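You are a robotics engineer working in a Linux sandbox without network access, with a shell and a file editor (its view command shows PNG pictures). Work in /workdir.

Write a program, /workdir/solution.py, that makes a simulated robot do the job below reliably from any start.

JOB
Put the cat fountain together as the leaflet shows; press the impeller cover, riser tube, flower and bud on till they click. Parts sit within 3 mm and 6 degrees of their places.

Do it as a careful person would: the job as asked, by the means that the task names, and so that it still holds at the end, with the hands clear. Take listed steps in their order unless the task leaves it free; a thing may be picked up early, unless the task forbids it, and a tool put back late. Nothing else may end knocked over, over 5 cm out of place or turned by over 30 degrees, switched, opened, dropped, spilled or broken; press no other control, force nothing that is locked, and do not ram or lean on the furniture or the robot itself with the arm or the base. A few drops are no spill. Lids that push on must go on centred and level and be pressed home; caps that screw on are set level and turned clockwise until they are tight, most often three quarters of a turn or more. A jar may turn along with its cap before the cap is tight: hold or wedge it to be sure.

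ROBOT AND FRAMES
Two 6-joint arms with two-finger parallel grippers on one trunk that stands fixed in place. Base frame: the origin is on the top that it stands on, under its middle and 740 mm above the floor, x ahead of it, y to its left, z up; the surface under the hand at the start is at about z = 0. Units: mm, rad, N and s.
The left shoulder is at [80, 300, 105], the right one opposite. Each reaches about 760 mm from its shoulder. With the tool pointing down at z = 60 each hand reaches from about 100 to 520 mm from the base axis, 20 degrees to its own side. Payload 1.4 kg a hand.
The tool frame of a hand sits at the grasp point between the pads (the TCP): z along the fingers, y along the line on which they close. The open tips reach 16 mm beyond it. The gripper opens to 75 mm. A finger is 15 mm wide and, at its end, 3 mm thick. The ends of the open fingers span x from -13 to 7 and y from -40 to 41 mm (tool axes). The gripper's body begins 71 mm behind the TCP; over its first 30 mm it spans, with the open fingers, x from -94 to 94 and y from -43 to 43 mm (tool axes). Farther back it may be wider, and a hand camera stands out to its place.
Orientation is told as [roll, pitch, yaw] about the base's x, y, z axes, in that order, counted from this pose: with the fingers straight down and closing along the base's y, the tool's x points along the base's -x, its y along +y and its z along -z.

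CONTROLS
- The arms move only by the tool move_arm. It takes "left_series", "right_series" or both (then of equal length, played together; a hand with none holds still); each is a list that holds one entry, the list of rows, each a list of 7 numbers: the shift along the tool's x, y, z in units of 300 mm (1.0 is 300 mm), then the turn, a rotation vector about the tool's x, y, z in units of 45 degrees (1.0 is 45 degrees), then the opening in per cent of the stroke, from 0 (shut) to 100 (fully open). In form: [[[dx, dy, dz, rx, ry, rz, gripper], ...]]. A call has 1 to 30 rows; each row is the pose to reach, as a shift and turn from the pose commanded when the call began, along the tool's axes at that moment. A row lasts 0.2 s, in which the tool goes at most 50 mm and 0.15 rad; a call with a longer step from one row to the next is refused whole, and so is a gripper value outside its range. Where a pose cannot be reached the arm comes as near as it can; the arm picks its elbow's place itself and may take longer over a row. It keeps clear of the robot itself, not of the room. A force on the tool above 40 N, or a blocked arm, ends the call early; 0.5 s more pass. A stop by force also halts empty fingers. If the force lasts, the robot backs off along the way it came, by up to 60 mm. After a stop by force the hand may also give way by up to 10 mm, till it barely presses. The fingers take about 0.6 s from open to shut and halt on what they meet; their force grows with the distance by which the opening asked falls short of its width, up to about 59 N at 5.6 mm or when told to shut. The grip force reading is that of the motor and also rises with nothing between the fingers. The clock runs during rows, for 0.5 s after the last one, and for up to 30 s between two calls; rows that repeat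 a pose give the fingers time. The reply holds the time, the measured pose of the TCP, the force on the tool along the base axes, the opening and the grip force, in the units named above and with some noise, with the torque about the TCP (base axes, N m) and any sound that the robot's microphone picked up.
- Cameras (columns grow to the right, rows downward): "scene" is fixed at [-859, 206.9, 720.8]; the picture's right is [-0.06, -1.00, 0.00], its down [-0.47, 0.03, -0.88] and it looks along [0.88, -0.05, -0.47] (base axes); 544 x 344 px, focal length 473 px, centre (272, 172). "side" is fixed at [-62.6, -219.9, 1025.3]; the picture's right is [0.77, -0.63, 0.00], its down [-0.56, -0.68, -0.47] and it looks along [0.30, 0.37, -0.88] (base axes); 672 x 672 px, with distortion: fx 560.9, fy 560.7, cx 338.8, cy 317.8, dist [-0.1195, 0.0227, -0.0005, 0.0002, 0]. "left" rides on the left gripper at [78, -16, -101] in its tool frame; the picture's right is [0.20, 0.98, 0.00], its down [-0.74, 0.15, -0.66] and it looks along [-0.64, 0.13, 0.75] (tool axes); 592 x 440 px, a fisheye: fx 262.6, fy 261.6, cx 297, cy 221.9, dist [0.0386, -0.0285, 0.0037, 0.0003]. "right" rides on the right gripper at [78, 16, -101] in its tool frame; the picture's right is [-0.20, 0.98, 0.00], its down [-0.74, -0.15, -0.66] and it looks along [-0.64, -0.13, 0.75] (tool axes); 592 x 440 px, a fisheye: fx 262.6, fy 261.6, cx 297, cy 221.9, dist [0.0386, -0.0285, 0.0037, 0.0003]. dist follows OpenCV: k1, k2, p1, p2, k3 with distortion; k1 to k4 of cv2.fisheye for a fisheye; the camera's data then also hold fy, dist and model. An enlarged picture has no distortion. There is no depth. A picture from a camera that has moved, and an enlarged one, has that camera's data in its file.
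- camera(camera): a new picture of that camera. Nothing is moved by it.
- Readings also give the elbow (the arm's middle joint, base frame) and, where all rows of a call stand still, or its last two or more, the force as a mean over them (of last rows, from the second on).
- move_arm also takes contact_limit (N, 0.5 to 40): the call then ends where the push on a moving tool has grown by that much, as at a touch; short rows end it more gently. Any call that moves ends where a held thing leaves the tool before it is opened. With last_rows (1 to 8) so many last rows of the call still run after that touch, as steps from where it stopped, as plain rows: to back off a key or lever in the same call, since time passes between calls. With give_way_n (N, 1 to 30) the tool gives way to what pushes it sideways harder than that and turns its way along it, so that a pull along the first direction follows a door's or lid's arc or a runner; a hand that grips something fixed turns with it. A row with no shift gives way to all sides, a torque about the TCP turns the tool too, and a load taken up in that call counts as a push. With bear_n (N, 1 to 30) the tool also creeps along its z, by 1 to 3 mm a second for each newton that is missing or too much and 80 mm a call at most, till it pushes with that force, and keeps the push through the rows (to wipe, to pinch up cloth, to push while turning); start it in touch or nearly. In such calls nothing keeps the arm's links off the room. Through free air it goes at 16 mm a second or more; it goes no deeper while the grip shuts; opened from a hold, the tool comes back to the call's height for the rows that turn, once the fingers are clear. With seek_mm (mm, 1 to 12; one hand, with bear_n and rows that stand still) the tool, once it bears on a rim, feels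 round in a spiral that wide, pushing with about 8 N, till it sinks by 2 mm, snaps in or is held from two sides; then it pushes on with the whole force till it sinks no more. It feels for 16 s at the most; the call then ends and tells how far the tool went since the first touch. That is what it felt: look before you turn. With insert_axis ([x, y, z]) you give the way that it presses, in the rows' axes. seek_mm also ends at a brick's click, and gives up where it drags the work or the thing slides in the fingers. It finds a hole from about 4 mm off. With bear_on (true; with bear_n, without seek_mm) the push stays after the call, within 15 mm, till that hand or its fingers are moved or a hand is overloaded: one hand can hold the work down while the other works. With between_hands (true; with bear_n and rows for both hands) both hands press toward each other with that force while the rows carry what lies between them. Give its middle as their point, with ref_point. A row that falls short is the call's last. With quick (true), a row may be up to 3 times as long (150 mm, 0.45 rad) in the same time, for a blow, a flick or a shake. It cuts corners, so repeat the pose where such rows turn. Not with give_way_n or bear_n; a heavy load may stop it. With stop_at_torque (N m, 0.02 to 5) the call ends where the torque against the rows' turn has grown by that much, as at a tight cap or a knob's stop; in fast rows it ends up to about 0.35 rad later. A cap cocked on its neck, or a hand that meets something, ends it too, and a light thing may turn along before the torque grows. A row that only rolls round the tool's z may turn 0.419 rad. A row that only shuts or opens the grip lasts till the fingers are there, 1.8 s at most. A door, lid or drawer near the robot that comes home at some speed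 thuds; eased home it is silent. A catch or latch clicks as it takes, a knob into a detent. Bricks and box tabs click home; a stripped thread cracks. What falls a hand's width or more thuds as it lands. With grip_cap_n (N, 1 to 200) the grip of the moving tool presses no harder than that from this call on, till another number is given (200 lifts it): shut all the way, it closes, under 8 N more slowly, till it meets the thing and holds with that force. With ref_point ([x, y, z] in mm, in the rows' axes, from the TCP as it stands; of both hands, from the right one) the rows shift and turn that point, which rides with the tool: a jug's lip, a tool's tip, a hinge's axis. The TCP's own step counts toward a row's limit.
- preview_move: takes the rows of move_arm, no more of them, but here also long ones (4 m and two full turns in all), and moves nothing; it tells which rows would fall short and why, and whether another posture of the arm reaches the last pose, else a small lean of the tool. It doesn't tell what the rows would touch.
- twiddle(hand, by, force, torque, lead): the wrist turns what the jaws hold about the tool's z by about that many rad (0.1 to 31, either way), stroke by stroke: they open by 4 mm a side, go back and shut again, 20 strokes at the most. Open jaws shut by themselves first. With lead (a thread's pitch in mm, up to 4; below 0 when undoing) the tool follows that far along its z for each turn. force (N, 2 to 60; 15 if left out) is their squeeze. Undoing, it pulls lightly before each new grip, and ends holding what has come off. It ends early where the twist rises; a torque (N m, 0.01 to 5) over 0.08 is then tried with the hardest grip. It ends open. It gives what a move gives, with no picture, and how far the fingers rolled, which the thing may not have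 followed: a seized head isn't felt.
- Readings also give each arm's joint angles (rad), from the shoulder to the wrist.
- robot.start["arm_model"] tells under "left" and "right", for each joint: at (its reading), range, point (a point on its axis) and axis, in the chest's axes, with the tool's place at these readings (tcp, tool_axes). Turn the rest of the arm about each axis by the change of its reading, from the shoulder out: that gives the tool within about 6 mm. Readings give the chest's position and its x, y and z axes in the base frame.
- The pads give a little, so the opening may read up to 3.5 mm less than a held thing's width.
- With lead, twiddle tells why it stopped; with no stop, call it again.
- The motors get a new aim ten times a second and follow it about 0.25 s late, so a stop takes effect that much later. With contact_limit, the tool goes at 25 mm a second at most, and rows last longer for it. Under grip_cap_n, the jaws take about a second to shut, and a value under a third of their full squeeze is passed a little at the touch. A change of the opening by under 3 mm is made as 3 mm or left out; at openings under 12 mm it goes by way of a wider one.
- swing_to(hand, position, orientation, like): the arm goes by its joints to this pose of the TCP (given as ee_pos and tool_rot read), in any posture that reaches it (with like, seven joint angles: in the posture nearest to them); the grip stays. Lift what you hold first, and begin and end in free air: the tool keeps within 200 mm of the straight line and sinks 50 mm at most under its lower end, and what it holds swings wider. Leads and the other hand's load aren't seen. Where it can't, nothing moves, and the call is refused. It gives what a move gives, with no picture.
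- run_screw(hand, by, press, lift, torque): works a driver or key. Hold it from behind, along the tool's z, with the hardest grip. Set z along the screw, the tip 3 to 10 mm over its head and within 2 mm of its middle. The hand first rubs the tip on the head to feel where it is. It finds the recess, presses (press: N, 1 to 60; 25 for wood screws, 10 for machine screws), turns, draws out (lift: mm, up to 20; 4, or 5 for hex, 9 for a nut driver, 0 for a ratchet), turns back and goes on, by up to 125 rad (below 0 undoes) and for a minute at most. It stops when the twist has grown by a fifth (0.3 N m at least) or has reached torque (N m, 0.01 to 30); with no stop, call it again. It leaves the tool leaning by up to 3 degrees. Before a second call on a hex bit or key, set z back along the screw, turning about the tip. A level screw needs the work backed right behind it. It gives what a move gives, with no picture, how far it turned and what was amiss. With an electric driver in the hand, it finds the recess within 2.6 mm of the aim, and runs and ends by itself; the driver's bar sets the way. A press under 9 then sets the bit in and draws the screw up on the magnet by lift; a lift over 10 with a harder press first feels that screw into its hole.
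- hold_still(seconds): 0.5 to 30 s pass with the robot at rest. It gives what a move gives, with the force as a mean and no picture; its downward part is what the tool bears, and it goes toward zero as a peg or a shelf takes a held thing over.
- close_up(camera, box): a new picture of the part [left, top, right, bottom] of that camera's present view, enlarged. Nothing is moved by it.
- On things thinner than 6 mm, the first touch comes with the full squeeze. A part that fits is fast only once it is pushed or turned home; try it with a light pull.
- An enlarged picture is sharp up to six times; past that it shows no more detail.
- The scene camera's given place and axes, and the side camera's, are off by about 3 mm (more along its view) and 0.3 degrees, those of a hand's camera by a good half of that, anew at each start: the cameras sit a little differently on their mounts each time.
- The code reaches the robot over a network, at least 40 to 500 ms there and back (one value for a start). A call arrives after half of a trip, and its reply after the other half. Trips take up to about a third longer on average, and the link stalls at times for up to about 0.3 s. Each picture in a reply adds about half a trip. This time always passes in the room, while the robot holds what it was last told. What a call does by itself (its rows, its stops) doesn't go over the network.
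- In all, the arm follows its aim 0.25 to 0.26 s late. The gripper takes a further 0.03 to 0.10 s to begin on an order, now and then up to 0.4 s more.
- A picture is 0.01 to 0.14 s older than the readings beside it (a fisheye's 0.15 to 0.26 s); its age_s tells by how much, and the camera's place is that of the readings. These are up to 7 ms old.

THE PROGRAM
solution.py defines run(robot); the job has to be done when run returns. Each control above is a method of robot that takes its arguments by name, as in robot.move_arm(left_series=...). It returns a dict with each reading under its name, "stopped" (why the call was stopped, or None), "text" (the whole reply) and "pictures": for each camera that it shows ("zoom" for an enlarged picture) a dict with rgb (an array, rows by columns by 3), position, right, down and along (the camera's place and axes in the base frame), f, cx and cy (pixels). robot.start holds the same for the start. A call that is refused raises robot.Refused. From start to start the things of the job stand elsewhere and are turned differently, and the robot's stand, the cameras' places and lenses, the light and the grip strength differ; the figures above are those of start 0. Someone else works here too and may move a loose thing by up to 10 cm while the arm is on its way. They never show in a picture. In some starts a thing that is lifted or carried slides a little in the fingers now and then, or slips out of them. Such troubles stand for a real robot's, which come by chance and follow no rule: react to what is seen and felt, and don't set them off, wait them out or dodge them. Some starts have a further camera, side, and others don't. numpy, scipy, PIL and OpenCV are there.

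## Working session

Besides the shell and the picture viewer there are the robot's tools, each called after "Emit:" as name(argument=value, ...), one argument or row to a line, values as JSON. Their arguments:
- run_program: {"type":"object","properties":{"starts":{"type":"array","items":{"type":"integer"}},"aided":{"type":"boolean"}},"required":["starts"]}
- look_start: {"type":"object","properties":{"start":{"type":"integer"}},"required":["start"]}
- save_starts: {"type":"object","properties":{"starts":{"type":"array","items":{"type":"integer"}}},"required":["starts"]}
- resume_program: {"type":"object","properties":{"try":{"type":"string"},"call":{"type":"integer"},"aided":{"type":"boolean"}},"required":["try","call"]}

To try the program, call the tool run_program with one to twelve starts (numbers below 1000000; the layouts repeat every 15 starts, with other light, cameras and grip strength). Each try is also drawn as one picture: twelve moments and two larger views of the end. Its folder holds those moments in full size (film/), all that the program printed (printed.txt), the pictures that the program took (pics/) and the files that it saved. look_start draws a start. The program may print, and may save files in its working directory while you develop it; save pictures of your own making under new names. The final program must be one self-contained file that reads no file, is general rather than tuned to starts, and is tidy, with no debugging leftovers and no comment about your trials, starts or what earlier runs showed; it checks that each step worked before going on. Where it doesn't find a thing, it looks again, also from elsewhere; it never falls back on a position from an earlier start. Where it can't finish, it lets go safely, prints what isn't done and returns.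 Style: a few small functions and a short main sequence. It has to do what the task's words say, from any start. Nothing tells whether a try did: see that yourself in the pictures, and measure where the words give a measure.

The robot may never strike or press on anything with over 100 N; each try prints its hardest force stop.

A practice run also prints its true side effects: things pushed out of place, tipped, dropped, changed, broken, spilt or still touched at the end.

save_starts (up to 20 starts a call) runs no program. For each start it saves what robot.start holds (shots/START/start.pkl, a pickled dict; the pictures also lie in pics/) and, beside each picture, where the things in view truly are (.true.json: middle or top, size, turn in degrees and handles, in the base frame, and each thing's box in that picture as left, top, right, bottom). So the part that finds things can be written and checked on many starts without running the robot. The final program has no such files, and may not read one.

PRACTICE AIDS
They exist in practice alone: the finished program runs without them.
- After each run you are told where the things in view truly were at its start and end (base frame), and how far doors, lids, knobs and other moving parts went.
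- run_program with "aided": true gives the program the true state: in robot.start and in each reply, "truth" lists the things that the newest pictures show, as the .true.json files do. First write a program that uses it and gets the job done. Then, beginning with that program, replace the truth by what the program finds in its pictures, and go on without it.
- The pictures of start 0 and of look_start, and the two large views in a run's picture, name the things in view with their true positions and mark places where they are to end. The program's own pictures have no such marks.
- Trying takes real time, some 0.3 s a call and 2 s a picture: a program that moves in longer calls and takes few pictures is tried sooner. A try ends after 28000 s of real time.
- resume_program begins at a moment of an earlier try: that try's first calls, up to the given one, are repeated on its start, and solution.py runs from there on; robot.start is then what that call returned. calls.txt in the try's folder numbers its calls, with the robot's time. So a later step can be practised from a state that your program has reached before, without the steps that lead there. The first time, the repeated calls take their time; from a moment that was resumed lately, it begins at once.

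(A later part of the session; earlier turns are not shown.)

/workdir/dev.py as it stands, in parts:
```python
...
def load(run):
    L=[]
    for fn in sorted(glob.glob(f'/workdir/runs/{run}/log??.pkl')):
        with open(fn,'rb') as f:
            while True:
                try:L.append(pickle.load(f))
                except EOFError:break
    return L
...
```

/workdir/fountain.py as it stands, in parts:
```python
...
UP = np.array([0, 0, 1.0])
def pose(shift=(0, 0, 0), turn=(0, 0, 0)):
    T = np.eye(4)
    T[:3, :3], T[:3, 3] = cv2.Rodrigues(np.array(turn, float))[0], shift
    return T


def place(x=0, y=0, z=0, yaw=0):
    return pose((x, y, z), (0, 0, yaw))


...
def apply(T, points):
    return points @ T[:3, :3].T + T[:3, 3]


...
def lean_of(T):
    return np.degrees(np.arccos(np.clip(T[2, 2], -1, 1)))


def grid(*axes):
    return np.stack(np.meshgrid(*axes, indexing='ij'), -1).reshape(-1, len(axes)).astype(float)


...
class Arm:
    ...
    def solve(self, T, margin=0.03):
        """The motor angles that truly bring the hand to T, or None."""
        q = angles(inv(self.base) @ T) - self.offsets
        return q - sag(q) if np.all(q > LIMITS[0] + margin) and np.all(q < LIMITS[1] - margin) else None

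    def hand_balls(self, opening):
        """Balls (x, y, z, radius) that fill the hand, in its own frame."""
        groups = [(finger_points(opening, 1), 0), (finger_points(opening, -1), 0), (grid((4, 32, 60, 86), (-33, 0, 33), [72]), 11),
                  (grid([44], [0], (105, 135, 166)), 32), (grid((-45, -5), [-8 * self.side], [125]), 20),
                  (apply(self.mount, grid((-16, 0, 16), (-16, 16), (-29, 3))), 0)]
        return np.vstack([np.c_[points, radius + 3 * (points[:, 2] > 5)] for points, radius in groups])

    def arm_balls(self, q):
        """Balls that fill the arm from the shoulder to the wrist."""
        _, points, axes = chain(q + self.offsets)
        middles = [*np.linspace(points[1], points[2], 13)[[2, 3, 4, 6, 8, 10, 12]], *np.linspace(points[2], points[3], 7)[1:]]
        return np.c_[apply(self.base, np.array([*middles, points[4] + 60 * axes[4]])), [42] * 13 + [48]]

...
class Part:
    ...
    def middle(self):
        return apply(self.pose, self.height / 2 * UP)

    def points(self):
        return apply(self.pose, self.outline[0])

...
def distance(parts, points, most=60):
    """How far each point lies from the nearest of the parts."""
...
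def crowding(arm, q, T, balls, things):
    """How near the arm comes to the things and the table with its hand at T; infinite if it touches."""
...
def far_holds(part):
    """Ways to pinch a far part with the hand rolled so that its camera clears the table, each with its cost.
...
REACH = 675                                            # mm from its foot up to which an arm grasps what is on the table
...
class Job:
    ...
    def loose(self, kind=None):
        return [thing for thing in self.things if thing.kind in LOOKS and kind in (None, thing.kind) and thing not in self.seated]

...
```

```bash
cd /workdir && cat src/d_see.py src/f_find.py
```

```text
# ---------------------------------------------------------------- measuring

# Shares of a spread within which a fit seeks, one after the other till it is content.
SEARCHES = [(1,) * 6, (0.3,) * 6, (0.3,) * 5 + (1,), (1, 1, 1, 0.3, 0.3, 0.3), (0.3,) * 4 + (1, 0.3), (0.3, 0.3, 0.3, 0.5, 0.5, 1)]


def edges_in(view, part, parts):
    """The part's edge points that the view shows, and their directions, in the part's frame."""
    points, along, facing = part.outline
    sight = unit(apply(inv(part.pose), view.pose[:3, 3]) - points)
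    keep = np.flatnonzero(abs((facing * sight).sum(1)) <= np.where(facing[:, 2] > 0, 0.04, 0.066 * norm(sight[:, :2], axis=1)))
    keep = keep[view.shows(apply(part.pose, points[keep]))]
    keep = keep[in_sight(parts, apply(part.pose, points[keep]), view.pose[:3, 3])]
    return points[keep], (along + np.cross(facing, sight))[keep]


def trace(view, part, parts, reach):
    """Seeks up to reach mm across each of the part's edges for the four strongest steps in colour.

    Returns how each edge point moves with the part's pose, the steps' offsets (mm) and weights, and a pixel's size.
    """
    points, along = edges_in(view, part, parts)
    spots = view.project(apply(part.pose, points))
    along = unit(view.project(apply(part.pose, points + 0.01 * along)) - spots)
    across = along[:, ::-1] * [1, -1]
    slope = np.stack([((view.project(apply(part.pose, points + 0.01 * e)) - spots) * across).sum(1) for e in np.eye(3)], 1)
    pixel, slope = 0.01 / norm(slope, axis=1), unit(slope)
    step = np.maximum(reach / 30 / pixel, 0.4)[:, None]
    image = view.tones(0.6 * max(np.median([*step.flat, 1]), 1.2))
    line = spots[:, None] + (step * np.arange(-32, 33))[..., None] * across[:, None]
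    colour = sum(sample(image, line + k * (np.maximum(step, 1) * along)[:, None]) for k in (-1.5, 0, 1.5)) / 3
    change = norm(colour[:, 2:] - colour[:, :-2], axis=2)
    before, here, after = change[:, :-2], change[:, 1:-1], change[:, 2:]
    offset = (np.arange(-30, 31) + 0.5 * (after - before) / np.maximum(2 * here - before - after, 1e-6)) * step
    weight = here ** 2 / (here ** 2 + 0.2 ** 2) * (here > before) * (here >= after) * (abs(offset) < reach / pixel[:, None] + 2)
    best = np.argsort(-weight, axis=1)[:, :4]
    return (np.c_[slope, np.cross(points, slope)], np.take_along_axis(offset, best, 1) * pixel[:, None],
            np.take_along_axis(weight, best, 1), pixel)


def likeness(part, view, parts, moves, blur):
    """For each of the moves of the part (twists in its frame), how well the view's edges run along its own."""
    points, along = edges_in(view, part, parts)
    points, along = points[::1 + len(points) // 250], along[::1 + len(points) // 250]
    turns = Rotation.from_rotvec(moves[:, 3:]).as_matrix().transpose(0, 2, 1)
    spots, ahead = (view.project(apply(part.pose, p @ turns + moves[:, None, :3])) for p in (points, points + 0.01 * along))
    size = max(blur * view.lens['f'] / norm(part.middle() - view.pose[:3, 3]), 0.7)
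    grain = sample(cv2.GaussianBlur(view.grain(), (0, 0), size), spots) * size
    return ((grain @ [1, -1j]) * (unit(ahead - spots) @ [1, 1j]) ** 2).real.sum(1)


def settle(part, views, parts, start, basis, x):
    """Draws the part's edges onto the nearest in the views, from the pose start moved by basis @ x. Returns the share that is met."""
    part.pose = start @ pose(*(basis @ x).reshape(2, 3))
    for reach in (2.5, 1):
        slope, offset, weight, pixel = (np.concatenate(v) for v in zip(*(trace(v, part, parts, reach) for v in views)))
        if len(pixel) < 12:
            return 0
        slope = slope @ np.array([twist(inv(part.pose) @ start @ pose(*(basis @ (x + 1e-4 * e)).reshape(2, 3))) for e in np.eye(6)]).T * 1e4
        offset, width = offset + (slope @ x)[:, None], np.hypot(reach / 12, 0.6 * pixel)
        for blur in (4, 4, 3, 3, 2, 2, 2, 2, 3):
            share = weight / (1 + ((offset - (slope @ x)[:, None]) / (blur * width[:, None])) ** 2) ** 2
            target, trust = offset[np.arange(len(share)), share.argmax(1)], share.max(1) / width ** 2 / 6
            x = np.linalg.solve(slope.T * trust @ slope + np.eye(6), slope.T @ (trust * target))
        part.pose = start @ pose(*(basis @ x).reshape(2, 3))
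    return share.max(1).mean()


def fit(part, views, parts, spread, frame, searches=SEARCHES[:1]):
    """Moves the part till its edges lie on those in the views. Returns the share of them that is found there.

    spread tells how far it may be off: mm along and degrees about the axes of frame.
    """
    start, rng, parts = part.pose, np.random.default_rng(0), [part] + [p for p in parts if p is not part]
    F, found = inv(start) @ frame, (0, start)
    basis = np.array([twist(F @ pose(*(1e-4 * e).reshape(2, 3)) @ inv(F)) * 1e4
                      for e in np.diag(np.r_[spread[:3], np.radians(spread[3:])])]).T
    for scope in np.array(searches):
        doubt, best = max(*(scope * spread)[:3], np.radians(max((scope * spread)[3:5])) * part.radius), np.zeros((1, 6))
        part.pose = start
        for size in (1, 0.3, 0.1)[:2 + (doubt > 2.5)]:
            tries = best + size * scope * rng.normal(size=(1 + int(2000 / len(views) / len(best)), *best.shape))
            tries = np.vstack([best, tries.reshape(-1, 6)])
            score = sum(likeness(part, view, parts, tries @ basis.T, max(doubt * size / 3, 0.25)) for view in views)
            best = tries[np.argsort(score.max() * (tries ** 2).sum(1) / 100 - score)[:10]]
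        share = settle(part, views, parts, start, basis, best[0])
        found = max(found, (share, part.pose), key=lambda pair: pair[0])
        if found[0] > 0.62:
            break
    share, part.pose = found
    return share


def matches(views):
    """Features that two views share: the two views' numbers and the two rays, for each."""
    sift, features, found = cv2.SIFT_create(1200, contrastThreshold=0.02), [], []
    for view in views:
        keys, codes = sift.detectAndCompute(cv2.cvtColor(view.rgb, cv2.COLOR_RGB2GRAY), None)
        ways = rays(view.lens, np.array([key.pt for key in keys]) - 0.25)
        keep = view.shows(apply(view.pose, ways))
        features.append((ways[keep], np.sqrt(codes / codes.sum(1, keepdims=True))[keep]))
    for (i, (u, a)), (j, (v, b)) in itertools.combinations(enumerate(features), 2):
        if min(len(u), len(v)) < 8:
            continue
        alike = a @ b.T
        other, (second, first) = alike.argmax(1), 1 - np.sort(alike, 1)[:, -2:].T
        v = v[other]
        skew = np.cross(u @ views[i].pose[:3, :3].T, v @ views[j].pose[:3, :3].T) @ unit((views[i].pose - views[j].pose)[:3, 3])
        good = (first < 0.6 * second) & (alike.argmax(0)[other] == np.arange(len(u))) & (abs(skew) < 0.2)
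        found += [(i, j, p, q) for p, q in zip(u[good], v[good])]
    return [np.array(column) for column in zip(*found)]


def calibrate(arms, views):
    """Finds the arms' errors: those with which the rays to shared features meet."""
    i, j, u, v = matches(views)
    crowd = 1 + np.bincount(i * len(views) + j)[i * len(views) + j] / 15

    def misses(x):
        for arm, sizes in zip(arms, x.reshape(2, -1)):
            arm.correct(sizes)
        for view in views:
            view.pose = view.arm.hand(view.links) @ view.arm.mount
        C = np.array([view.pose for view in views])
        p, q, base = np.einsum('nab,nb->na', C[i, :3, :3], u), np.einsum('nab,nb->na', C[j, :3, :3], v), (C[i] - C[j])[:, :3, 3]
        return (np.cross(p, q) * base).sum(1) / np.hypot(norm(np.cross(base, p), axis=1), norm(np.cross(base, q), axis=1))

    x = np.zeros(36)
    for scale in np.r_[np.geomspace(0.08, 0.002, 22), [0.002] * 4]:
        miss = misses(x)
        slope = np.array([misses(x + 1e-4 * e) - miss for e in np.eye(36)]) * 1e4
        trust = 1 / (1 + (miss / scale) ** 2) ** 2 / scale ** 2 / crowd
        x -= np.linalg.solve(slope * trust @ slope.T + np.eye(36), slope @ (trust * miss) + x)
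    return int((abs(misses(x)) < 0.003).sum())


# ---------------------------------------------------------------- finding

# The logarithms of red to green, green to blue and green, less those of the table's wood.
WOOD, PALE, BLACK, BLUE, GREEN, YELLOW, SKY = range(7)
PALETTE = np.array([(0, 0, 0), (-0.22, -0.31, 0.35), (-0.22, -0.32, -0.75), (-0.68, -0.72, -0.1), (-0.58, 0.55, 0),
                    (-0.04, 0.75, 0.5), (-0.42, -0.4, 0.5)])
LOOKS = {'basin': (88, PALE), 'dish': (10, PALE, SKY, BLACK), 'deck': (3, PALE, SKY), 'tube': (50, GREEN), 'stand': (3, SKY),
         'pump': (17, BLACK), 'filter': (10, BLACK), 'flower': (17, PALE), 'sleeve': (17, BLUE), 'cover': (10, PALE),
         'bud': (10, YELLOW), 'impeller': (17, PALE), 'leaflet': (3, PALE)}     # the height at which each shows best; its colours


def tint(rgb):
    return np.log(rgb + 6.0) @ [[1, 0, 0], [-1, 1, 1], [0, -1, 0]]


def wood_tint(views):
    points = grid(np.arange(100, 500, 15), np.arange(-400, 400, 15), [0])
    tints = np.vstack([tint(sample(view.rgb, view.project(points[view.shows(points)]))) for view in views])
    return np.median(tints[tints[:, :2].sum(1) > 0.45], axis=0)


class Chart:
    """A map of the table: which colours the views show at each spot, at any height."""

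    def __init__(self, views, low=(-120, -900), high=(930, 900), cell=3):
        self.views, self.cell, self.layers = views, cell, {}
        self.area = np.dstack(np.meshgrid(*(np.arange(a, b, cell) for a, b in zip(low, high)), [0.0], indexing='ij'))
        scale = np.array([1, 0.7, 0.15])
        self.colours = [cdist((tint(view.rgb).reshape(-1, 3) - view.arm.wood) * scale, PALETTE * scale).argmin(1)
                        .reshape(view.rgb.shape[:2]) for view in views]
        wood = cv2.morphologyEx(np.uint8(self.layer(3)[..., WOOD] > 0.5), cv2.MORPH_OPEN, np.ones((7, 7)))
        border = max(cv2.findContours(wood, cv2.RETR_EXTERNAL, cv2.CHAIN_APPROX_SIMPLE)[0], key=cv2.contourArea)
        self.table = stamp(0 * wood, border[:, 0, ::-1])

    def layer(self, z):
        if z not in self.layers:
            points = self.area.reshape(-1, 3) + z * UP
            votes = np.zeros((len(points), len(PALETTE)), np.float32)
            for view, colours in zip(self.views, self.colours):
                shown = np.flatnonzero(view.shows(points))
                column, row = np.rint(view.project(points[shown])).astype(int).T
                votes[shown, colours[row, column]] += (norm(points[shown] - view.pose[:3, 3], axis=1) / 400) ** -3
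            self.layers[z] = (votes / (votes.sum(1, keepdims=True) + 0.2)).reshape(*self.area.shape[:2], -1)
        return self.layers[z]

    def spots(self):
        """Points before the robot that lie well within the table's edges."""
        inner = cv2.distanceTransform(self.table, cv2.DIST_L2, 3) * self.cell > 125
        points = self.area[::8, ::8][inner[::8, ::8]]
        return points[(points[:, 0] > 110) & (points[:, 0] < 560) & (abs(points[:, 1]) < 510)]

    def guesses(self, part, z, colours, others, count):
        """The likeliest poses of a part that rests as this one does: its colour within its outline, bare ground around."""
        layer, taken = self.layer(z), np.zeros(self.area.shape[:2], np.uint8)
        for thing in others:
            stamp(taken, (thing.points() - self.area[0, 0]) / self.cell)
        ground = layer[..., WOOD] + layer[..., SKY] * (part.kind == 'tube')
        bare = np.maximum(np.minimum(ground * 3, 1), taken)
        filled = self.table * (1 - bare) * np.minimum(layer[..., colours].sum(2) * 3, 1)
        size, band = int(part.radius / self.cell) + 8, np.ones((2 * round(8 / self.cell) + 1,) * 2)
        turns = [0] if part.kind not in TURNS and abs(part.pose[2, 2]) > 0.99 else np.arange(0, np.pi, max(6 / part.radius, 0.05))
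        scores = []
        for turn in turns:
            inside = stamp(np.zeros((2 * size + 1,) * 2, np.float32), apply(place(yaw=turn), part.points()) / self.cell + size)
            beside = cv2.dilate(inside, band) - inside
            scores.append(cv2.filter2D(filled, -1, inside / inside.sum()) ** 2 * cv2.filter2D(bare, -1, beside / beside.sum()) ** 3)
        score, turn = np.max(scores, 0), np.take(turns, np.argmax(scores, 0))
        for _ in range(count):
            best = np.unravel_index(score.argmax(), score.shape)
            yield score[best], place(*self.area[best], turn[best]) @ part.pose
            score[norm(self.area - self.area[best], axis=2) < part.radius] = -1


def stamp(image, points):
    return cv2.fillConvexPoly(image, cv2.convexHull(np.int32(points[:, 1::-1] * 16)), 1, shift=4)


def best_views(part, views, things, count):
    def worth(view):
        return len(edges_in(view, part, [part] + things)[0]) / norm(part.middle() - view.pose[:3, 3]) ** 2

    return sorted(views, key=worth)[-count:]


def find(model, chart, things, angles=(0,), inside=()):
    """The model at the pose that the chart and its views show best, tipped by one of the angles, or None."""
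    best, kind = (0.02, None), model.kind
    colours = list({colour for part in (model, *inside) for colour in LOOKS[part.kind][1:]})
    for angle in (90,) if kind == 'leaflet' else angles:
        rest = model.at(place(z=6 * (kind == 'tube' and not angle)) @ model.resting(angle))
        z = min(LOOKS[kind][0], 10 if angle else np.inf)
        for score, T in chart.guesses(rest, z, colours, things, 4):
            if score * 0.7 < best[0]:
                break
            views, pivot = best_views(model.at(T), chart.views, things, 4), T @ inv(rest.pose)
            for turn in (0, np.pi)[:1 + (TURNS.get(kind) == 1 or kind in TIPPED and angle > 0)]:
                part = model.at(pivot @ place(yaw=turn) @ rest.pose)
                share = fit(part, views, things, *part.doubt(5))
                worth = score * share ** 2 * (0.8 if angle else 1)
                if (share > SURE or kind == 'leaflet') and worth > best[0]:
                    best = worth, part
    return best[1]
```

```bash
cd /workdir && cat src/g_act.py
```

```text
# ---------------------------------------------------------------- the work

SURE = 0.42                                            # share of its edges that shows where a part truly is
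TRIES = 8
SPIRAL = [place(*(0.85 * k ** 0.5 * place(yaw=2.4 * k)[:3, 0]), 0.0015 * k * (-1) ** k) for k in (0, 0, *range(2, 13))]


class Job:
    """The two arms and what they know of the things on the table."""

    def __init__(self, robot):
        self.arms = [Arm(robot, name) for name in ('left', 'right')]
        self.things = [Part('trunk', place(), TRUNK)] + [Part('foot', arm.foot, FOOT) for arm in self.arms]
        self.basin, self.seated, self.lost, self.table, self.sightings = Part('basin', place()), [], None, None, 0
        for arm, arm.other in (self.arms, self.arms[::-1]):
            arm.swing(arm.q + [0, -0.15, -0.05, 0, 0, 0])
            self.park(arm, [PARK * arm.mirror])

    def loose(self, kind=None):
        return [thing for thing in self.things if thing.kind in LOOKS and kind in (None, thing.kind) and thing not in self.seated]

    def park(self, arm, path=None):
        if abs(arm.q - PARK * arm.mirror).max() > 0.05:
            arm.follow(path or sum(route(arm, arm.hand(arm.links(PARK * arm.mirror)), self.things), []))
        balls = arm.hand_balls(75)
        arm.parked = np.vstack([np.c_[apply(arm.hand(), balls[:, :3]), balls[:, 3]], arm.arm_balls(arm.q)])

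    def tour(self, arm):
        """Pictures from all round the table."""
        views, arm.grip = [], 75
        for q in SURVEY:
            arm.follow([q * arm.mirror])
            views.append(arm.look())
        self.park(arm, [PARK * arm.mirror])
        arm.wood = wood_tint(views)
        return views

    def missing(self, thing, views):
        """Whether the views show the thing's place without it."""
        inside = self.seated if thing is self.basin else []
        twin, others = thing.joined(inside), [other for other in self.things if other not in (thing, *inside)]
        if thing.kind == 'leaflet' or sum(len(edges_in(view, twin, [twin] + others)[0]) for view in views) < 0.1 * len(thing.outline[0]):
            return False
        return fit(twin, views, others, *twin.doubt(3)) < 0.8 * SURE

    def seek(self, kind, chart, angles):
        """Finds a thing of this kind, or None. The basin takes along what is in it."""
        if kind != 'basin':
            return find(Part(kind, place()), chart, self.things, angles)
        whole = find(self.basin.joined(self.seated), chart, [t for t in self.things if t not in self.seated], inside=self.seated)
        if whole:
            self.shift_fountain(whole.pose @ inv(self.basin.pose))
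            self.sightings = 0
        return whole and self.basin

    def survey(self):
        """Looks the table over, and finds what is not known yet or no longer where it was."""
        views, first = [view for arm in self.arms if not arm.load for view in self.tour(arm)], self.table is None
        if first:
            calibrate(self.arms, views)
        chart, loads = Chart(views), [arm.load for arm in self.arms]
        gone = [thing for thing in self.loose() if thing not in loads and self.missing(thing, best_views(thing, views, self.things, 3))]
        doubted = {thing.kind: thing for thing in self.loose() if thing is self.lost and thing not in gone}
        self.things = [thing for thing in self.things if thing not in (self.lost, *gone)]
        self.table, self.lost = chart.spots() if first else self.table, None
        for kind in LOOKS:
            angles = sorted({0, 0 if first else TIPPED.get(kind, 0)})
            for _ in range(1 + (kind == 'filter') - sum(thing.kind == kind for thing in self.things)):
                self.things += filter(None, [self.seek(kind, chart, angles) or doubted.pop(kind, None)])
                note('found', kind, self.things[-1].kind == kind and np.r_[self.things[-1].middle(), lean_of(self.things[-1].pose)])

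    def shift_fountain(self, move):
        for part in (self.basin, *self.seated):
            part.pose = move @ part.pose

    def travel(self, arm, goal):
        """Goes over everything to above the goal, sees that nothing there has been moved, and goes down to it."""
        self.park(arm.other)
        over, down = route(arm, goal, self.things)
        arm.follow(over)
        view = arm.look()
        for thing in self.loose():
            if thing is not arm.load and norm((thing.pose - goal)[:2, 3]) < thing.radius + 120 and self.missing(thing, [view]):
                self.expect(arm, thing, 4)
        arm.follow(down or [arm.q])

    def locate(self, arm, part, far, lean=0.4):
        """Measures the part's pose anew, if it shows. What is put together moves as one, and soon its heading is settled."""
        inside = self.seated if part is self.basin else []
        twin, view = part.joined(inside), arm.look(part.middle(), part.radius + 3 * far)
        twin.pose = place(*part.pose[:3, 3], yaw_of(part.pose)) if lean_of(part.pose) < 2 else part.pose
        others = [thing for thing in self.things if thing not in (part, *inside)]
        spin = 1.5 if part in self.seated else 0.02 if part is self.basin and self.sightings >= 3 else None
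        if fit(twin, [view], others, *twin.doubt(far, lean, spin), SEARCHES) < SURE:
            return False
        if part in (self.basin, *self.seated):
            self.shift_fountain(twin.pose @ inv(part.pose) if part is self.basin else pose(twin.middle() - part.middle()))
        part.pose, self.sightings = twin.pose, self.sightings + (part is self.basin)
        return True

    def expect(self, arm, part, far):
        """Measures the part's pose anew; it has to be about where it was."""
        if not self.locate(arm, part, far):
            self.lost = self.basin if part in self.seated else part
            raise Trouble('the %s is not where it was' % part.kind)

    def drag(self, part, arm, way, pull):
        """Pinches a far part, draws it nearer and lets it go."""
        planned, (first, arm.grip), (last, wide) = part.middle(), way[0], way[-1]
        self.travel(arm, hover(arm, pose(20 * unit(pull)) @ first, 15))
        for k, (hand, opening) in enumerate(way[:-1]):
            if k < 2:
                self.expect(arm, part, 4 - 2 * k)
            if opening != arm.grip:
                arm.fingers(opening)
            goal = pose(part.middle() - planned) @ hand
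            arm.follow(arm.line(goal, 1.5))
            if part.kind != 'sleeve' and (k < 2 or part.kind != 'flower'):
                arm.nudge(goal, -16 * UP, 1)
            note('entry', (arm.hand() - goal)[:3, 3])
        arm.fingers(0, grip_cap_n=min(HOLDS[part.kind][0].force + 3, 20))
        note('pinched', arm.opening)
        part.pose = pose(pull) @ part.pose
        first, last = pose(part.middle() - planned) @ [first, last]
        arm.follow(arm.lines([pose(6 * unit(pull) + 12 * UP) @ goal, place(z=9) @ last, last], 4))
        note('dragged', arm.opening, (arm.hand() - last)[:3, 3])
        arm.fingers(wide)
        arm.follow(arm.lines([last, first, pose(18 * unit(pull) + 2 * UP) @ first], 3))
        self.expect(arm, part, 8)

    def draw_in(self, due):
        """Draws all far parts nearer, before the growing fountain stands in the way."""
        for part in [thing for thing in self.loose() if thing.kind in HOLDS and too_far(self.arms, thing, self.things, thing is due)]:
            way = next(filter(None, (plan_drag(arm, part, self.things) for arm in self.arms)), None)
            if way:
                note('== drag', part.kind, way[0].name, lean_of(way[1][0][0]), way[2])
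                self.drag(part, *way)

    def pick(self, part, grasp, hand):
        arm, planned = grasp.arm, part.pose

        def goal():
            return (part.pose if part.kind in TURNS else unspun(part.pose, planned)) @ inv(planned) @ hand

        arm.grip = gap(grasp.width)
        self.travel(arm, hover(arm, hand, max(part.top() + 30 - hand[2, 3], 35)))
        self.expect(arm, part, 4)
        arm.follow(arm.line(place(z=2) @ goal(), 6))
        self.locate(arm, part, 1.5)
        arm.nudge(goal(), -8 * UP, 0.8)
        note('at', twist(inv(goal()) @ arm.hand())[:3])
        self.take(part, grasp)

    def take(self, part, grasp):
        """Shuts the fingers on the part and lifts it."""
        arm = grasp.arm
        arm.fingers(0, grip_cap_n=grasp.force)
        note('gripped', arm.opening)
        if not 0.6 * grasp.width < arm.opening < grasp.width + 6:
            raise Trouble('the fingers did not get hold of the %s' % part.kind)
        arm.load, arm.grasp, arm.held = part, grasp, gripped(inv(arm.hand()) @ part.pose, grasp)
        arm.follow(arm.line(hover(arm, arm.hand(), 30), 6))

    def check_load(self, arm):
        """Measures how the part lies in the fingers, if it shows."""
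        part, before = arm.load, arm.held
        view = arm.look(part.middle(), part.radius + 8)
        if part.kind == 'sleeve':
            view.pose = arm.hand() @ np.diag([1, arm.grasp.width / (arm.opening + 0.8), 1, 1]) @ inv(arm.hand()) @ view.pose
        fits = []
        for spread, handicap in ((1.5, 1, 1.5, 0.5, 2.5, 2), 0), ((3, 1, 3, 1, 6, 7), 0.1 if part.kind == 'sleeve' else 0.03):
            twin, others = part.at(part.pose), [thing for thing in self.things if thing is not part]
            fits.append((fit(twin, [view], others, spread, arm.hand() @ place(z=-8), SEARCHES) - handicap, twin.pose))
        share, T = max(fits, key=lambda found: found[0])
        if share > SURE:
            part.pose, arm.held = T, inv(arm.hand()) @ T
        note('held', twist(arm.held @ inv(before)) * [1, 1, 1, 57, 57, 57])
        return share > SURE

    def let_go(self, arm, opening):
        arm.rest()
        arm.load = None
        arm.fingers(opening)

    def rise(self, arm, level):
        arm.follow(column(arm, arm.hand(), arm.hand_balls(arm.grip), level + 15) or [arm.q])

    def sink(self, arm, goal, force, enough=-2.5):
        """Lowers the hand till the load meets something or is low enough. Returns how far above the goal it then is."""
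        for _ in range(30):
            before = (arm.hand() - goal)[2, 3]
            if before < enough:
                break
            arm.follow(arm.line(place(z=max(before - 6, enough - 2)) @ goal, 1.6), force)
            note('  sink', (arm.hand() - goal)[:3, 3], np.array(arm.reply[arm.name + '_ft_force']), arm.clicked or '')
            if before - (arm.hand() - goal)[2, 3] < 0.8:
                break
        return (arm.hand() - goal)[2, 3]

    def set_down(self, arm, spot):
        part, hand = arm.load, best_turn(arm.grasp, arm.load, spot, 30, self.things)[1]
        if hand is None:
            raise Trouble('there is no room to put the %s down' % part.kind)
        self.travel(arm, hover(arm, hand, 30))
        self.check_load(arm)
        spot = unspun(spot, hand @ arm.held)
        if lean_of(inv(hand) @ arm.holding(spot)) < 12 and arm.solve(arm.holding(place(z=4) @ spot)) is not None:
            hand = arm.holding(spot)
        arm.follow(arm.line(place(z=4) @ hand, 6))
        self.sink(arm, hand, 0.5)
        self.let_go(arm, gap(arm.grasp.width))
        self.rise(arm, part.top())
        part.pose = spot if lean_of(spot) > 25 else place(*part.pose[:2, 3], 0, yaw_of(part.pose))

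    def cross(self, arm, goal, host):
        """Brings the load from the lookout to above the goal, high enough to pass over its host."""
        high = hover(arm, goal, 28)
        for _ in range(5):
            if leeway(arm, arm.hand(), high, host) > 8:
                return arm.follow(arm.line(high, 8))
            arm.follow(arm.line(hover(arm, arm.hand(), 10), 4))
        raise Trouble('the %s hangs too low to pass over the %s' % (arm.load.kind, host.kind))

    def thread(self, arm, mouth, depth):
        """Brings the load past a rim that it meets at this pose, trying one offset after the other. Returns how it went aside."""
        part, bias = arm.load, np.zeros(3)
        twisted = 0.006 if part.kind in TURNS else 0.1
        for offset in SPIRAL:
            aside = pose(bias) @ mouth @ offset @ inv(mouth)
            goal, tip = arm.holding(aside @ mouth), arm.held[:3, 3]
            arm.nudge(goal, tip, 0.3, twisted, 3)
            for size in (0, 5, 9):
                before = (arm.hand() - goal)[2, 3] if size else -1
                arm.stir(goal, tip, size, twisted)
                note('  dip', offset[:2, 3], size, (part.pose - mouth)[:3, 3], lean_of(part.pose), np.array(arm.reply[arm.name + '_ft_force']))
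                if (arm.hand() - goal)[2, 3] < before - 0.7 and self.sink(arm, goal, 2, -depth) < -depth:
                    return aside
            self.check_load(arm)
            if lean_of(arm.grasp.pose @ arm.held) > 12:
                break
            ray, height = part.pose[:3, 3] - (arm.hand() @ arm.mount)[:3, 3], (part.pose - mouth)[2, 3]
            if height < -depth:
                return aside
            bias = ray / ray[2] * np.clip(height, -2, 2) / 2
            arm.follow(arm.line(arm.holding(place(z=max(height, 0) + 5) @ mouth), 2))
        raise Trouble('the %s does not go into its place' % part.kind)

    def slip_on(self, arm, mouth):
        """The sleeve fits only once it has sprung back, so the fingers let it go by degrees and shake it down between them."""
        goal, tip = arm.holding(mouth), arm.held[:3, 3]
        arm.nudge(goal, tip, 0.25, spare=1)
        note('  over', (arm.load.pose - mouth)[:3, 3], lean_of(arm.load.pose))
        for opening, sizes in (46, (0, 3)), (49.5, (6,)):
            self.let_go(arm, opening)
            for size in sizes:
                with contextlib.suppress(Trouble):
                    arm.stir(goal, tip, size, force=0)

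    def press(self, arm, goal):
        """Presses ever harder till the part clicks."""
        for force in (14, 21, 27, 32):
            if not arm.clicked:
                with contextlib.suppress(Trouble):
                    arm.follow(arm.line(place(z=(arm.hand() - goal)[2, 3] - 2) @ goal, 1.5), force)
                    note('  press', force, twist(inv(goal) @ arm.hand()) * [1, 1, 1, 57, 57, 57], np.array(arm.reply[arm.name + '_ft_force']), arm.clicked or '')
        if not arm.clicked:
            raise Trouble('there was no click')

    def insert(self, arm, step, host):
        part = arm.load
        hand = best_turn(arm.grasp, part, host.pose @ pose(step.seat), step.gates[0] + 16, self.things)[1]
        if hand is None:
            raise Trouble('the %s arm does not reach the place of the %s' % (arm.name, part.kind))
        yaw = yaw_of(inv(host.pose) @ hand @ arm.held)

        def seat(height):
            return host.pose @ place(z=height) @ place(*step.seat, np.pi * round(yaw / np.pi) if part.kind in TURNS else yaw)

        entry = arm.holding(seat(step.gates[0]))
        self.travel(arm, lookout(arm, entry, host, self.things) if host.kind == 'tube' else hover(arm, entry, 40))
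        if not self.check_load(arm) or lean_of(arm.grasp.pose @ arm.held) > 9:
            raise Trouble('the %s has shifted in the fingers' % part.kind)
        self.expect(arm, host, 2.5 if host is not self.basin and self.locate(arm, self.basin, 4) else 4)
        if host.kind == 'tube':
            self.cross(arm, arm.holding(seat(step.gates[0])), host)
        arm.follow(arm.line(hover(arm, arm.holding(seat(step.gates[0])), 16), 12))
        arm.clicked = False
        for gate in step.gates:
            arm.follow(arm.line(arm.holding(seat(gate + 4)), 2))
            self.check_load(arm)
            if host.kind != 'tube':
                self.locate(arm, host, 0.7)
            if part.kind == 'sleeve':
                self.slip_on(arm, seat(gate))
            else:
                aside = self.thread(arm, seat(gate), min(5, 0.6 * gate))
        if arm.load:
            self.sink(arm, arm.holding(aside @ seat(0)), 2)
        if step.clicks:
            self.press(arm, arm.holding(aside @ seat(0)))
        self.let_go(arm, gap(arm.grasp.width))
        released = arm.hand()
        if not self.sits(arm, part, seat(0)) and not step.clicks:
            self.take_back(arm, part, released)
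            raise Trouble('the %s did not sit in its place' % part.kind)
        part.pose = seat(0) if part.kind in TURNS else unspun(seat(0), part.pose)
        self.seated.append(part)

    def sits(self, arm, part, seat):
        """Whether the part shows at its seat, before or after the hand has risen from it."""
        part.pose = seat if part.kind in TURNS else unspun(seat, part.pose)
        found = self.locate(arm, part, 2, 1.5)
        self.rise(arm, max(part.top(), self.basin.top()))
        found = found or self.locate(arm, part, 2, 1.5)
        off = inv(seat) @ part.pose
        note('off', twist(off) * [1, 1, 1, 57, 57, 57])
        return found and norm(off[:3, 3]) < 4 and lean_of(off) < 4 and (part.kind not in TURNS or abs(yaw_of(off)) < 0.07)

    def take_back(self, arm, part, hand):
        """Grips the part again where it was let go; a sleeve that has tipped lies wider and lower."""
        if part.kind == 'sleeve':
            arm.grip, hand = 75, place(z=-5) @ hand
        arm.follow(arm.line(hand, 5))
        arm.nudge(hand, -8 * UP, 0.8)
        part.pose = arm.hand() @ arm.held
        self.take(part, arm.grasp)

    def fit_next(self):
        """Does the next step of the leaflet."""
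        step = STEPS[len(self.seated)]
        part = next(iter(self.loose(step.kind)), None)
        host = next(thing for thing in (self.basin, *self.seated) if thing.kind == step.host)
        if not part or self.basin not in self.things:
            raise Trouble('the %s is not to be seen' % ('basin' if part else step.kind))
        self.draw_in(part)
        if host.kind == 'tube':
            host.pose = unspun(host.pose, self.basin.pose)
        for _ in range(6):
            if lean_of(part.pose) > 25:
                grasp, hand, stop = plan_righting(self.arms, part, self.things, self.table)
            else:
                grasp, hand, stop = plan_carry(self.arms, part, host.pose @ pose(step.seat), step.gates[0] + 24, self.things, self.table)
            note('==', part.kind, grasp.arm.name, lean_of(grasp.pose), stop is not None and stop[:2, 3])
            self.pick(part, grasp, hand)
            if stop is None:
                return self.insert(grasp.arm, step, host)
            self.set_down(grasp.arm, stop)
        raise Trouble('the %s does not come within reach of its place' % part.kind)

    def retreat(self):
        """Draws the hands back."""
        for arm in self.arms:
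            if not arm.load and not arm.grip:
                arm.fingers(min(arm.opening + 18, 75))
            arm.failures.append(arm.hand())
            self.park(arm)
            arm.swing(arm.q)

    def unload(self):
        """Puts down what is still held, well away from where the basin was if that is not to be seen."""
        table = self.table[norm(self.table - self.basin.middle(), axis=1) > 270 * (self.basin not in self.things)]
        for arm in self.arms:
            for spot in free_spots(arm.load, self.things, table, np.array([300, 100 * arm.side, 0])) if arm.load else ():
                if best_turn(arm.grasp, arm.load, spot, 30, self.things)[0] < 15:
                    return self.set_down(arm, spot)


def unspun(T, like):
    """The pose turned about its own z till it is most like the other."""
    return T @ place(yaw=-yaw_of(inv(like) @ T))


def gripped(held, grasp):
    """Where a part comes to lie in the hand as the fingers centre it."""
    held = pose(turn=np.arcsin(held[1, 2]) * unit(np.cross([0, 1, 0], held[:3, 2]))) @ held
    held[1, 3] = inv(grasp.pose)[1, 3]
    return held


def attempt(robot, *actions):
    """Whether the actions all went through."""
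    try:
        for action in actions:
            action()
    except (Trouble, robot.Refused) as trouble:
        print('Setback:', trouble)
        return False
    return True


def run(robot):
    job = Job(robot)
    afresh = job.retreat, job.survey, job.unload, job.fit_next
    while len(job.seated) < len(STEPS):
        if not (job.seated and attempt(robot, job.fit_next) or any(attempt(robot, *afresh) for _ in range(TRIES))):
            print('Not in place:', ', '.join(step.kind for step in STEPS[len(job.seated):]))
            break
    any(attempt(robot, job.unload, job.retreat) for _ in range(TRIES))


def note(*words):
    pass
```

```bash
cd /workdir && cat harness.py sol_dev.py nb.py nb2.py nb3.py final.sh build.sh sm.sh lg.sh
```

```text
"""dev harness: logging, checkpoints, overlays"""
import sys,os,pickle,time,traceback,cv2,numpy as np,dev,fountain as F
S={}
def note(*w): print(S['r'].n,*[round(float(x),2) if isinstance(x,(float,np.floating)) else x for x in w])
def tr(kind,near):
    ts=[t for n,ts in S['r'].truth.items() for t in ts if dev.NAMES.get(n)==kind]
    return min(ts,key=lambda t:np.linalg.norm(near-t['centre'])) if ts else None
def patch():
    F.note=note;fit=F.fit
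    def fit2(part,views,parts,spread,*a,**k):
        if views[0].lens.get('model')=='fisheye':
            q=fit(part,views,parts,spread,*a,**k)
            if spread[0]==3 and q<.5:note('  check',part.kind,q,len(views))
            return q
        b=part.pose;q=fit(part,views,parts,spread,*a,**k);t=tr(part.kind,part.middle())
        note('  fit',part.kind,q,'moved',F.twist(F.inv(b)@part.pose)*[1,1,1,57,57,57],*(('err',part.middle()-t['centre'],'true',t['centre'],t['tilt']) if t else ()))
        v=views[-1];pickle.dump(dict(n=S['r'].n,kind=part.kind,q=q,pose=part.pose,before=b,spread=spread,cam=v.pose,clear=np.packbits(v.clear),lens=dev.pack({'pictures':{0:v.lens}}),truth=t,held=spread[1]==1 and spread[0]>1,opening=v.opening,hand=v.arm.hand(),others=[(p.kind,p.pose) for p in parts if p is not part and p.kind in F.SHAPES]),open('fits.pkl','ab'))
        cv2.imwrite('f%03d_%s.jpg'%(S['r'].n,part.kind),dev.overlay(views[-1],[part]+[p for p in parts if p is not part],only=[part],gamma=.7));return q
    F.fit=fit2
class P(pickle.Pickler):
    def persistent_id(s,o): return 'r' if o is S['r'] else None
class U(pickle.Unpickler):
    def persistent_load(s,i): return S['r']
def save(job):
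    with open('ck%03d.pkl'%S['r'].n,'wb') as f:P(f).dump((job,S['r'].n,S['r'].truth,dev.pack(S['r'].start)))
def begin(robot,ck=None):
    sys.stdout=open('out.txt','w',buffering=1);np.set_printoptions(precision=1);S['r']=r=dev.Logged(robot);patch()
    if robot.start['time_s']>0:
        C=[U(open('/workdir/runs/'+c,'rb')).load() for c in ck.split()]
        job,r.n,r.truth,st=min(C,key=lambda c:sum(np.linalg.norm(np.subtract(a.reply[a.name+'_ee_pos'],robot.start[a.name+'_ee_pos'])) for a in c[0].arms));r.start=dev.unpack(st)
        job.sightings=getattr(job,'sightings',3*bool(job.seated))
        for a in job.arms:
            a.failures=getattr(a,'failures',[])
            if (a.lead[1]-a.lead[0]).mean()>.015:a.lead,a.kick=np.zeros((2,6)),F.KICK
        for p in job.things:
            if p.kind in F.SHAPES:p.__init__(p.kind,p.pose)
        return r,job
    return r,None
def truth_parts(r):
    return [F.Part(dev.NAMES[n],dev.tpose(t),F.LEAFLET if n=='leaflet' else None) for n,ts in r.truth.items() for t in ts]
import sys
sys.path.insert(0,'/workdir')
from fountain import *
import harness as H, traceback
def run(robot):
    robot,job=H.begin(robot,open('/workdir/ck.txt').read().strip())
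    job=job or Job(robot);most,tries=map(int,open('/workdir/upto.txt').read().split())
    def nxt():H.save(job);job.fit_next()
    def back():
        if job.table is not None:H.save(job)
        job.retreat()
    afresh=back,job.survey,job.unload,nxt
    while len(job.seated)<most:
        if not (job.table is not None and attempt(robot,nxt) or any(attempt(robot,*afresh) for _ in range(tries))):break
    else:
        if most==11:attempt(robot,job.unload,job.retreat)
    print('END',len(job.seated))
import dev,re,harness as H,pickle,sys
from fountain import *
H.S['r']=None
run=sys.argv[1];L=dev.load(run);import glob
ck=sorted(glob.glob(f'runs/{run}/ck8*.pkl'))[0]
job,n0,_,st=H.U(open(ck,'rb')).load();a=job.arms[1]
print(np.degrees(a.offsets),a.base[:3,3],job.loose('bud')[0].middle())
for k in range(n0+1,n0+40):
    n,kw,r=L[k]
    if n=='preview_move':
        v=np.array(kw['right_series'][0][-1][:6])*[-300,300,-300,-np.pi/4,np.pi/4,-np.pi/4];T=chain(a.aim)[0]@pose(v[:3],v[3:]);print(k,angles(T),T[:3,3],round(lean_of(T)),norm(apply(T,np.array([4,0,29]))[:2]).round(),r['text'][35:150])
    else:print(k,n);break
p=job.loose('bud')[0]
for g in list(grasps(a,p))[-1:]:
    o=[]
    for k in range(24):
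        hand=p.pose@place(yaw=2*np.pi*k/24)@g.pose;q=a.solve(hand,.045)
        if q is not None:
            B=a.hand_balls(41);o.append((round(float(q[5]),1),round((apply(hand,B[:,:3])[:,2]-B[:,3]).min(),1).item(),bool(crowding(a,q,hand,B,job.things)<np.inf)))
    print(round(lean_of(g.pose)),o[:2])
import dev,re,harness as H,pickle
from fountain import *
H.S['r']=None
job,_,_,st=H.U(open('runs/038_start73/ck488.pkl','rb')).load()
p=job.loose('filter')[0];print(p.middle(),[t.middle() for t in job.loose('leaflet')])
for a in job.arms:
  print(np.degrees(a.offsets),a.base[:3,3])
  for g in grasps(a,p):
    o=[]
    for k in range(24):
        hand=p.pose@place(yaw=2*np.pi*k/24)@g.pose;q=a.solve(hand,.045)
        if q is not None:
            B=a.hand_balls(67);L=a.arm_balls(q);A=np.vstack([np.c_[apply(hand,B[:,:3]),B[:,3]],L])
            d,t=min(((distance([t],A[:,:3])-A[:,3]).min(),t.kind) for t in job.things if t.kind!='foot')
            o.append('%.2f %d %s z%d up%d'%(q[2],d,t,(A[:,2]-A[:,3]).min(),a.solve(place(z=30)@hand,.045) is not None))
    if o:print(a.name,round(lean_of(g.pose)),o)
import dev,re,harness as H,pickle,sys,glob
from fountain import *
H.S['r']=None
for run in('83','98','68'):
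    job,_,_,st=H.U(open(f'runs/041_start{run}/ck048.pkl','rb')).load()
    part=job.loose('sleeve')[0];arm=job.arms[0];print(run,part.middle(),arm.base[:3,3],np.degrees(arm.offsets),plan_drag(arm,part,job.things) is not None)
    x, y, _ = part.middle() - arm.base[:3, 3]
    ahead = place(*part.middle()[:2], part.points()[:, 2].min(), np.arctan2(y, x))
    for way,extra in list(far_holds(part))[:6]:
        hands=[ahead@h for h,_ in way];h=pose((5-ahead[2,3])*UP)@hands[2];B=arm.hand_balls(21)
        print(round(lean_of(hands[0])),[None if arm.solve(h,0) is None else round(float(arm.solve(h,0)[2]),2) for h in hands],(apply(h,B[:,:3])[:,2]-B[:,3]).min())
#!/bin/bash
# fountain.py without its notes -> final.py
cd /workdir && ./build.sh && python - <<'PY'
import re
s=open('fountain.py').read()
s=s[:s.index('\n\ndef note')]
s=re.sub(r'(?m)^ +note\(.*\n','',s)
open('final.py','w').write(s);compile(s,'final','exec')
PY
#!/bin/bash
# joins src/*.py into fountain.py
cd /workdir && cat src/[a-z]_*.py > fountain.py
#!/bin/bash
# one line per try: the steps that had troubles
for d in runs/$1*; do r=$(basename $d); echo -n "${r#*start}: "; ./lg.sh $r | grep -E "==|TROUBLE|Setback|END" | grep --no-group-separator -B1 -E "TROUBLE|Setback|END" | sed 's/ == / /; s/ False//; s/ left / L/; s/ right / R/; s/\.0//; s/ \[.*\]/>/; s/TROUBLE/!!/; s/Setback:/!!/; s/ the / /g' | tr '\n' ';'; echo; done
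#!/bin/bash
sed 's/  */ /g; s/\.0\([],]\)/\1/g; s/\[ /[/g; s/,//g; s/\. / /g; s/ \[\]//; s/ \]/]/g; s/\([[ -]\)0\./\1./g' runs/$1/out.txt | awk -v a=${2:-0} -v b=${3:-99999} '$1+0>0{n=$1} n>=a && n<=b' | cut -c1-150
```

```bash
cd /workdir && cat > nb3.py <<'EOF'
import dev,re,harness as H,pickle,sys,glob
from fountain import *
np.set_printoptions(precision=1,suppress=True)
H.S['r']=None
def why(arm,part,things):
    x, y, _ = part.middle() - arm.base[:3, 3]
    ahead = place(*part.middle()[:2], part.points()[:, 2].min(), np.arctan2(y, x))
    others = [thing for thing in things if thing is not part]
    C=collections.Counter()
    for way, extra in far_holds(part):
        for heading, bearing, end in grid((0, -0.3, 0.3), (0, -0.5, 0.5), (-60, -20)):
            hands, balls = [ahead @ place(yaw=heading) @ hand for hand, _ in way], arm.hand_balls(way[0][1])
            pull = (ahead @ place(yaw=bearing))[:3, 0] * (end + min(REACH - np.hypot(x, y), 0)) / np.cos(bearing)
            r='ok'
            if any(arm.solve(hand, 0) is None for hand in hands): C['reach',round(lean_of(hands[0]))]+=1;continue
            for share in np.linspace(0,1,5):
                shift=pose(share * pull + (5 - ahead[2, 3]) * UP)
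                hand, room = shift @ hands[2], min((distance([t], apply(shift, part.points())).min(),t.kind) for t in others)
                if room[0]<=8: r=('room',room[1],bearing,share);break
                q=arm.solve(hand)
                if q is None: r=('solve',bearing,share);break
                if crowding(arm,q,hand,balls,others)==np.inf:
                    A=np.vstack([np.c_[apply(hand,balls[:,:3]),balls[:,3]],arm.arm_balls(q)[3:]])
                    d,t=min([((distance([t],A[:,:3])-A[:,3]).min(),t.kind) for t in others]+[((A[:,2]-A[:,3]).min(),'table')])
                    r=('crowd',t if d<0 else 'shoulder',round(lean_of(hand)),share);break
            C[r]+=1
    for k,v in C.items():print('   ',v,*k) 
if __name__=='__main__':
  for run,ck,kind in(('83',48,'sleeve'),('98',48,'sleeve'),('68',48,'sleeve'),('88',498,'filter')):
    job,_,_,st=H.U(open(f'runs/041_start{run}/ck{ck:03d}.pkl','rb')).load()
    part=job.loose(kind)[0]
    print(run,[(t.kind,t.middle()[:2].round()) for t in job.loose() if norm(t.middle()-part.middle())<350])
    for arm in job.arms[:1 if kind=='sleeve' else 2]:
        print(arm.name,norm(part.middle()-arm.base[:3,3]));why(arm,part,job.things)
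EOF
OMP_NUM_THREADS=1 python nb3.py
```

```text
83 [('deck', array([477., 427.])), ('flower', array([616., 502.])), ('sleeve', array([759., 546.]))]
left 739.5771026922723
    23 crowd flower 56 0.25
    12 reach 56
    1 crowd flower 56 0.5
    18 crowd flower 60 0.25
    12 reach 60
    6 crowd flower 60 0.0
    12 crowd flower 63 0.25
    12 reach 63
    12 crowd flower 63 0.0
    12 crowd flower 66 0.25
    12 reach 66
    12 crowd flower 66 0.0
    12 crowd table 72 0.0
    12 reach 72
    12 crowd flower 72 0.0
    6 crowd table 80 0.0
    12 reach 80
    18 crowd flower 80 0.0
98 [('deck', array([478., 427.])), ('flower', array([617., 502.])), ('sleeve', array([760., 545.]))]
left 739.7814386388288
    23 crowd flower 56 0.25
    12 reach 56
    1 crowd flower 56 0.5
    12 crowd flower 60 0.25
    12 reach 60
    12 crowd flower 60 0.0
    12 crowd flower 63 0.25
    12 reach 63
    12 crowd flower 63 0.0
    12 crowd flower 66 0.25
    12 reach 66
    12 crowd flower 66 0.0
    12 crowd table 72 0.0
    12 reach 72
    12 crowd flower 72 0.0
    6 crowd table 80 0.0
    12 reach 80
    18 crowd flower 80 0.0
68 [('deck', array([478., 426.])), ('flower', array([619., 502.])), ('sleeve', array([762., 546.]))]
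left 741.670026210184
    22 crowd flower 56 0.25
    12 reach 56
    1 o k
    1 crowd flower 56 0.5
    18 crowd flower 60 0.25
    12 reach 60
    6 crowd flower 60 0.0
    12 crowd flower 63 0.25
    12 reach 63
    12 crowd flower 63 0.0
    12 crowd flower 66 0.25
    12 reach 66
    12 crowd flower 66 0.0
    12 crowd table 72 0.0
    12 reach 72
    12 crowd flower 72 0.0
    6 crowd table 80 0.0
    12 reach 80
    18 crowd flower 80 0.0
88 [('stand', array([376.,  80.])), ('filter', array([652.,  15.])), ('bud', array([426., -93.])), ('leaflet', array([612., 353.])), ('filter', array([532.,  -3.]))]
left 655.9700080612773
    18 crowd filter 56 0.0
    30 crowd leaflet 56 0.0
    132 crowd table 56 0.0
    150 crowd table 60 0.0
    6 crowd filter 60 0.0
    24 crowd leaflet 60 0.0
    156 crowd table 63 0.0
    24 crowd leaflet 63 0.0
    156 crowd table 66 0.0
    24 crowd leaflet 66 0.0
    162 crowd table 72 0.0
    18 crowd leaflet 72 0.0
    174 crowd table 80 0.0
    6 crowd leaflet 80 0.0
right 682.6702911929024
    168 crowd table 56 0.0
    12 crowd filter 56 0.0
    174 crowd table 60 0.0
    6 crowd filter 60 0.0
    180 crowd table 63 0.0
    174 crowd table 66 0.0
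    6 crowd filter 66 0.0
    180 crowd table 72 0.0
    180 crowd table 80 0.0
```

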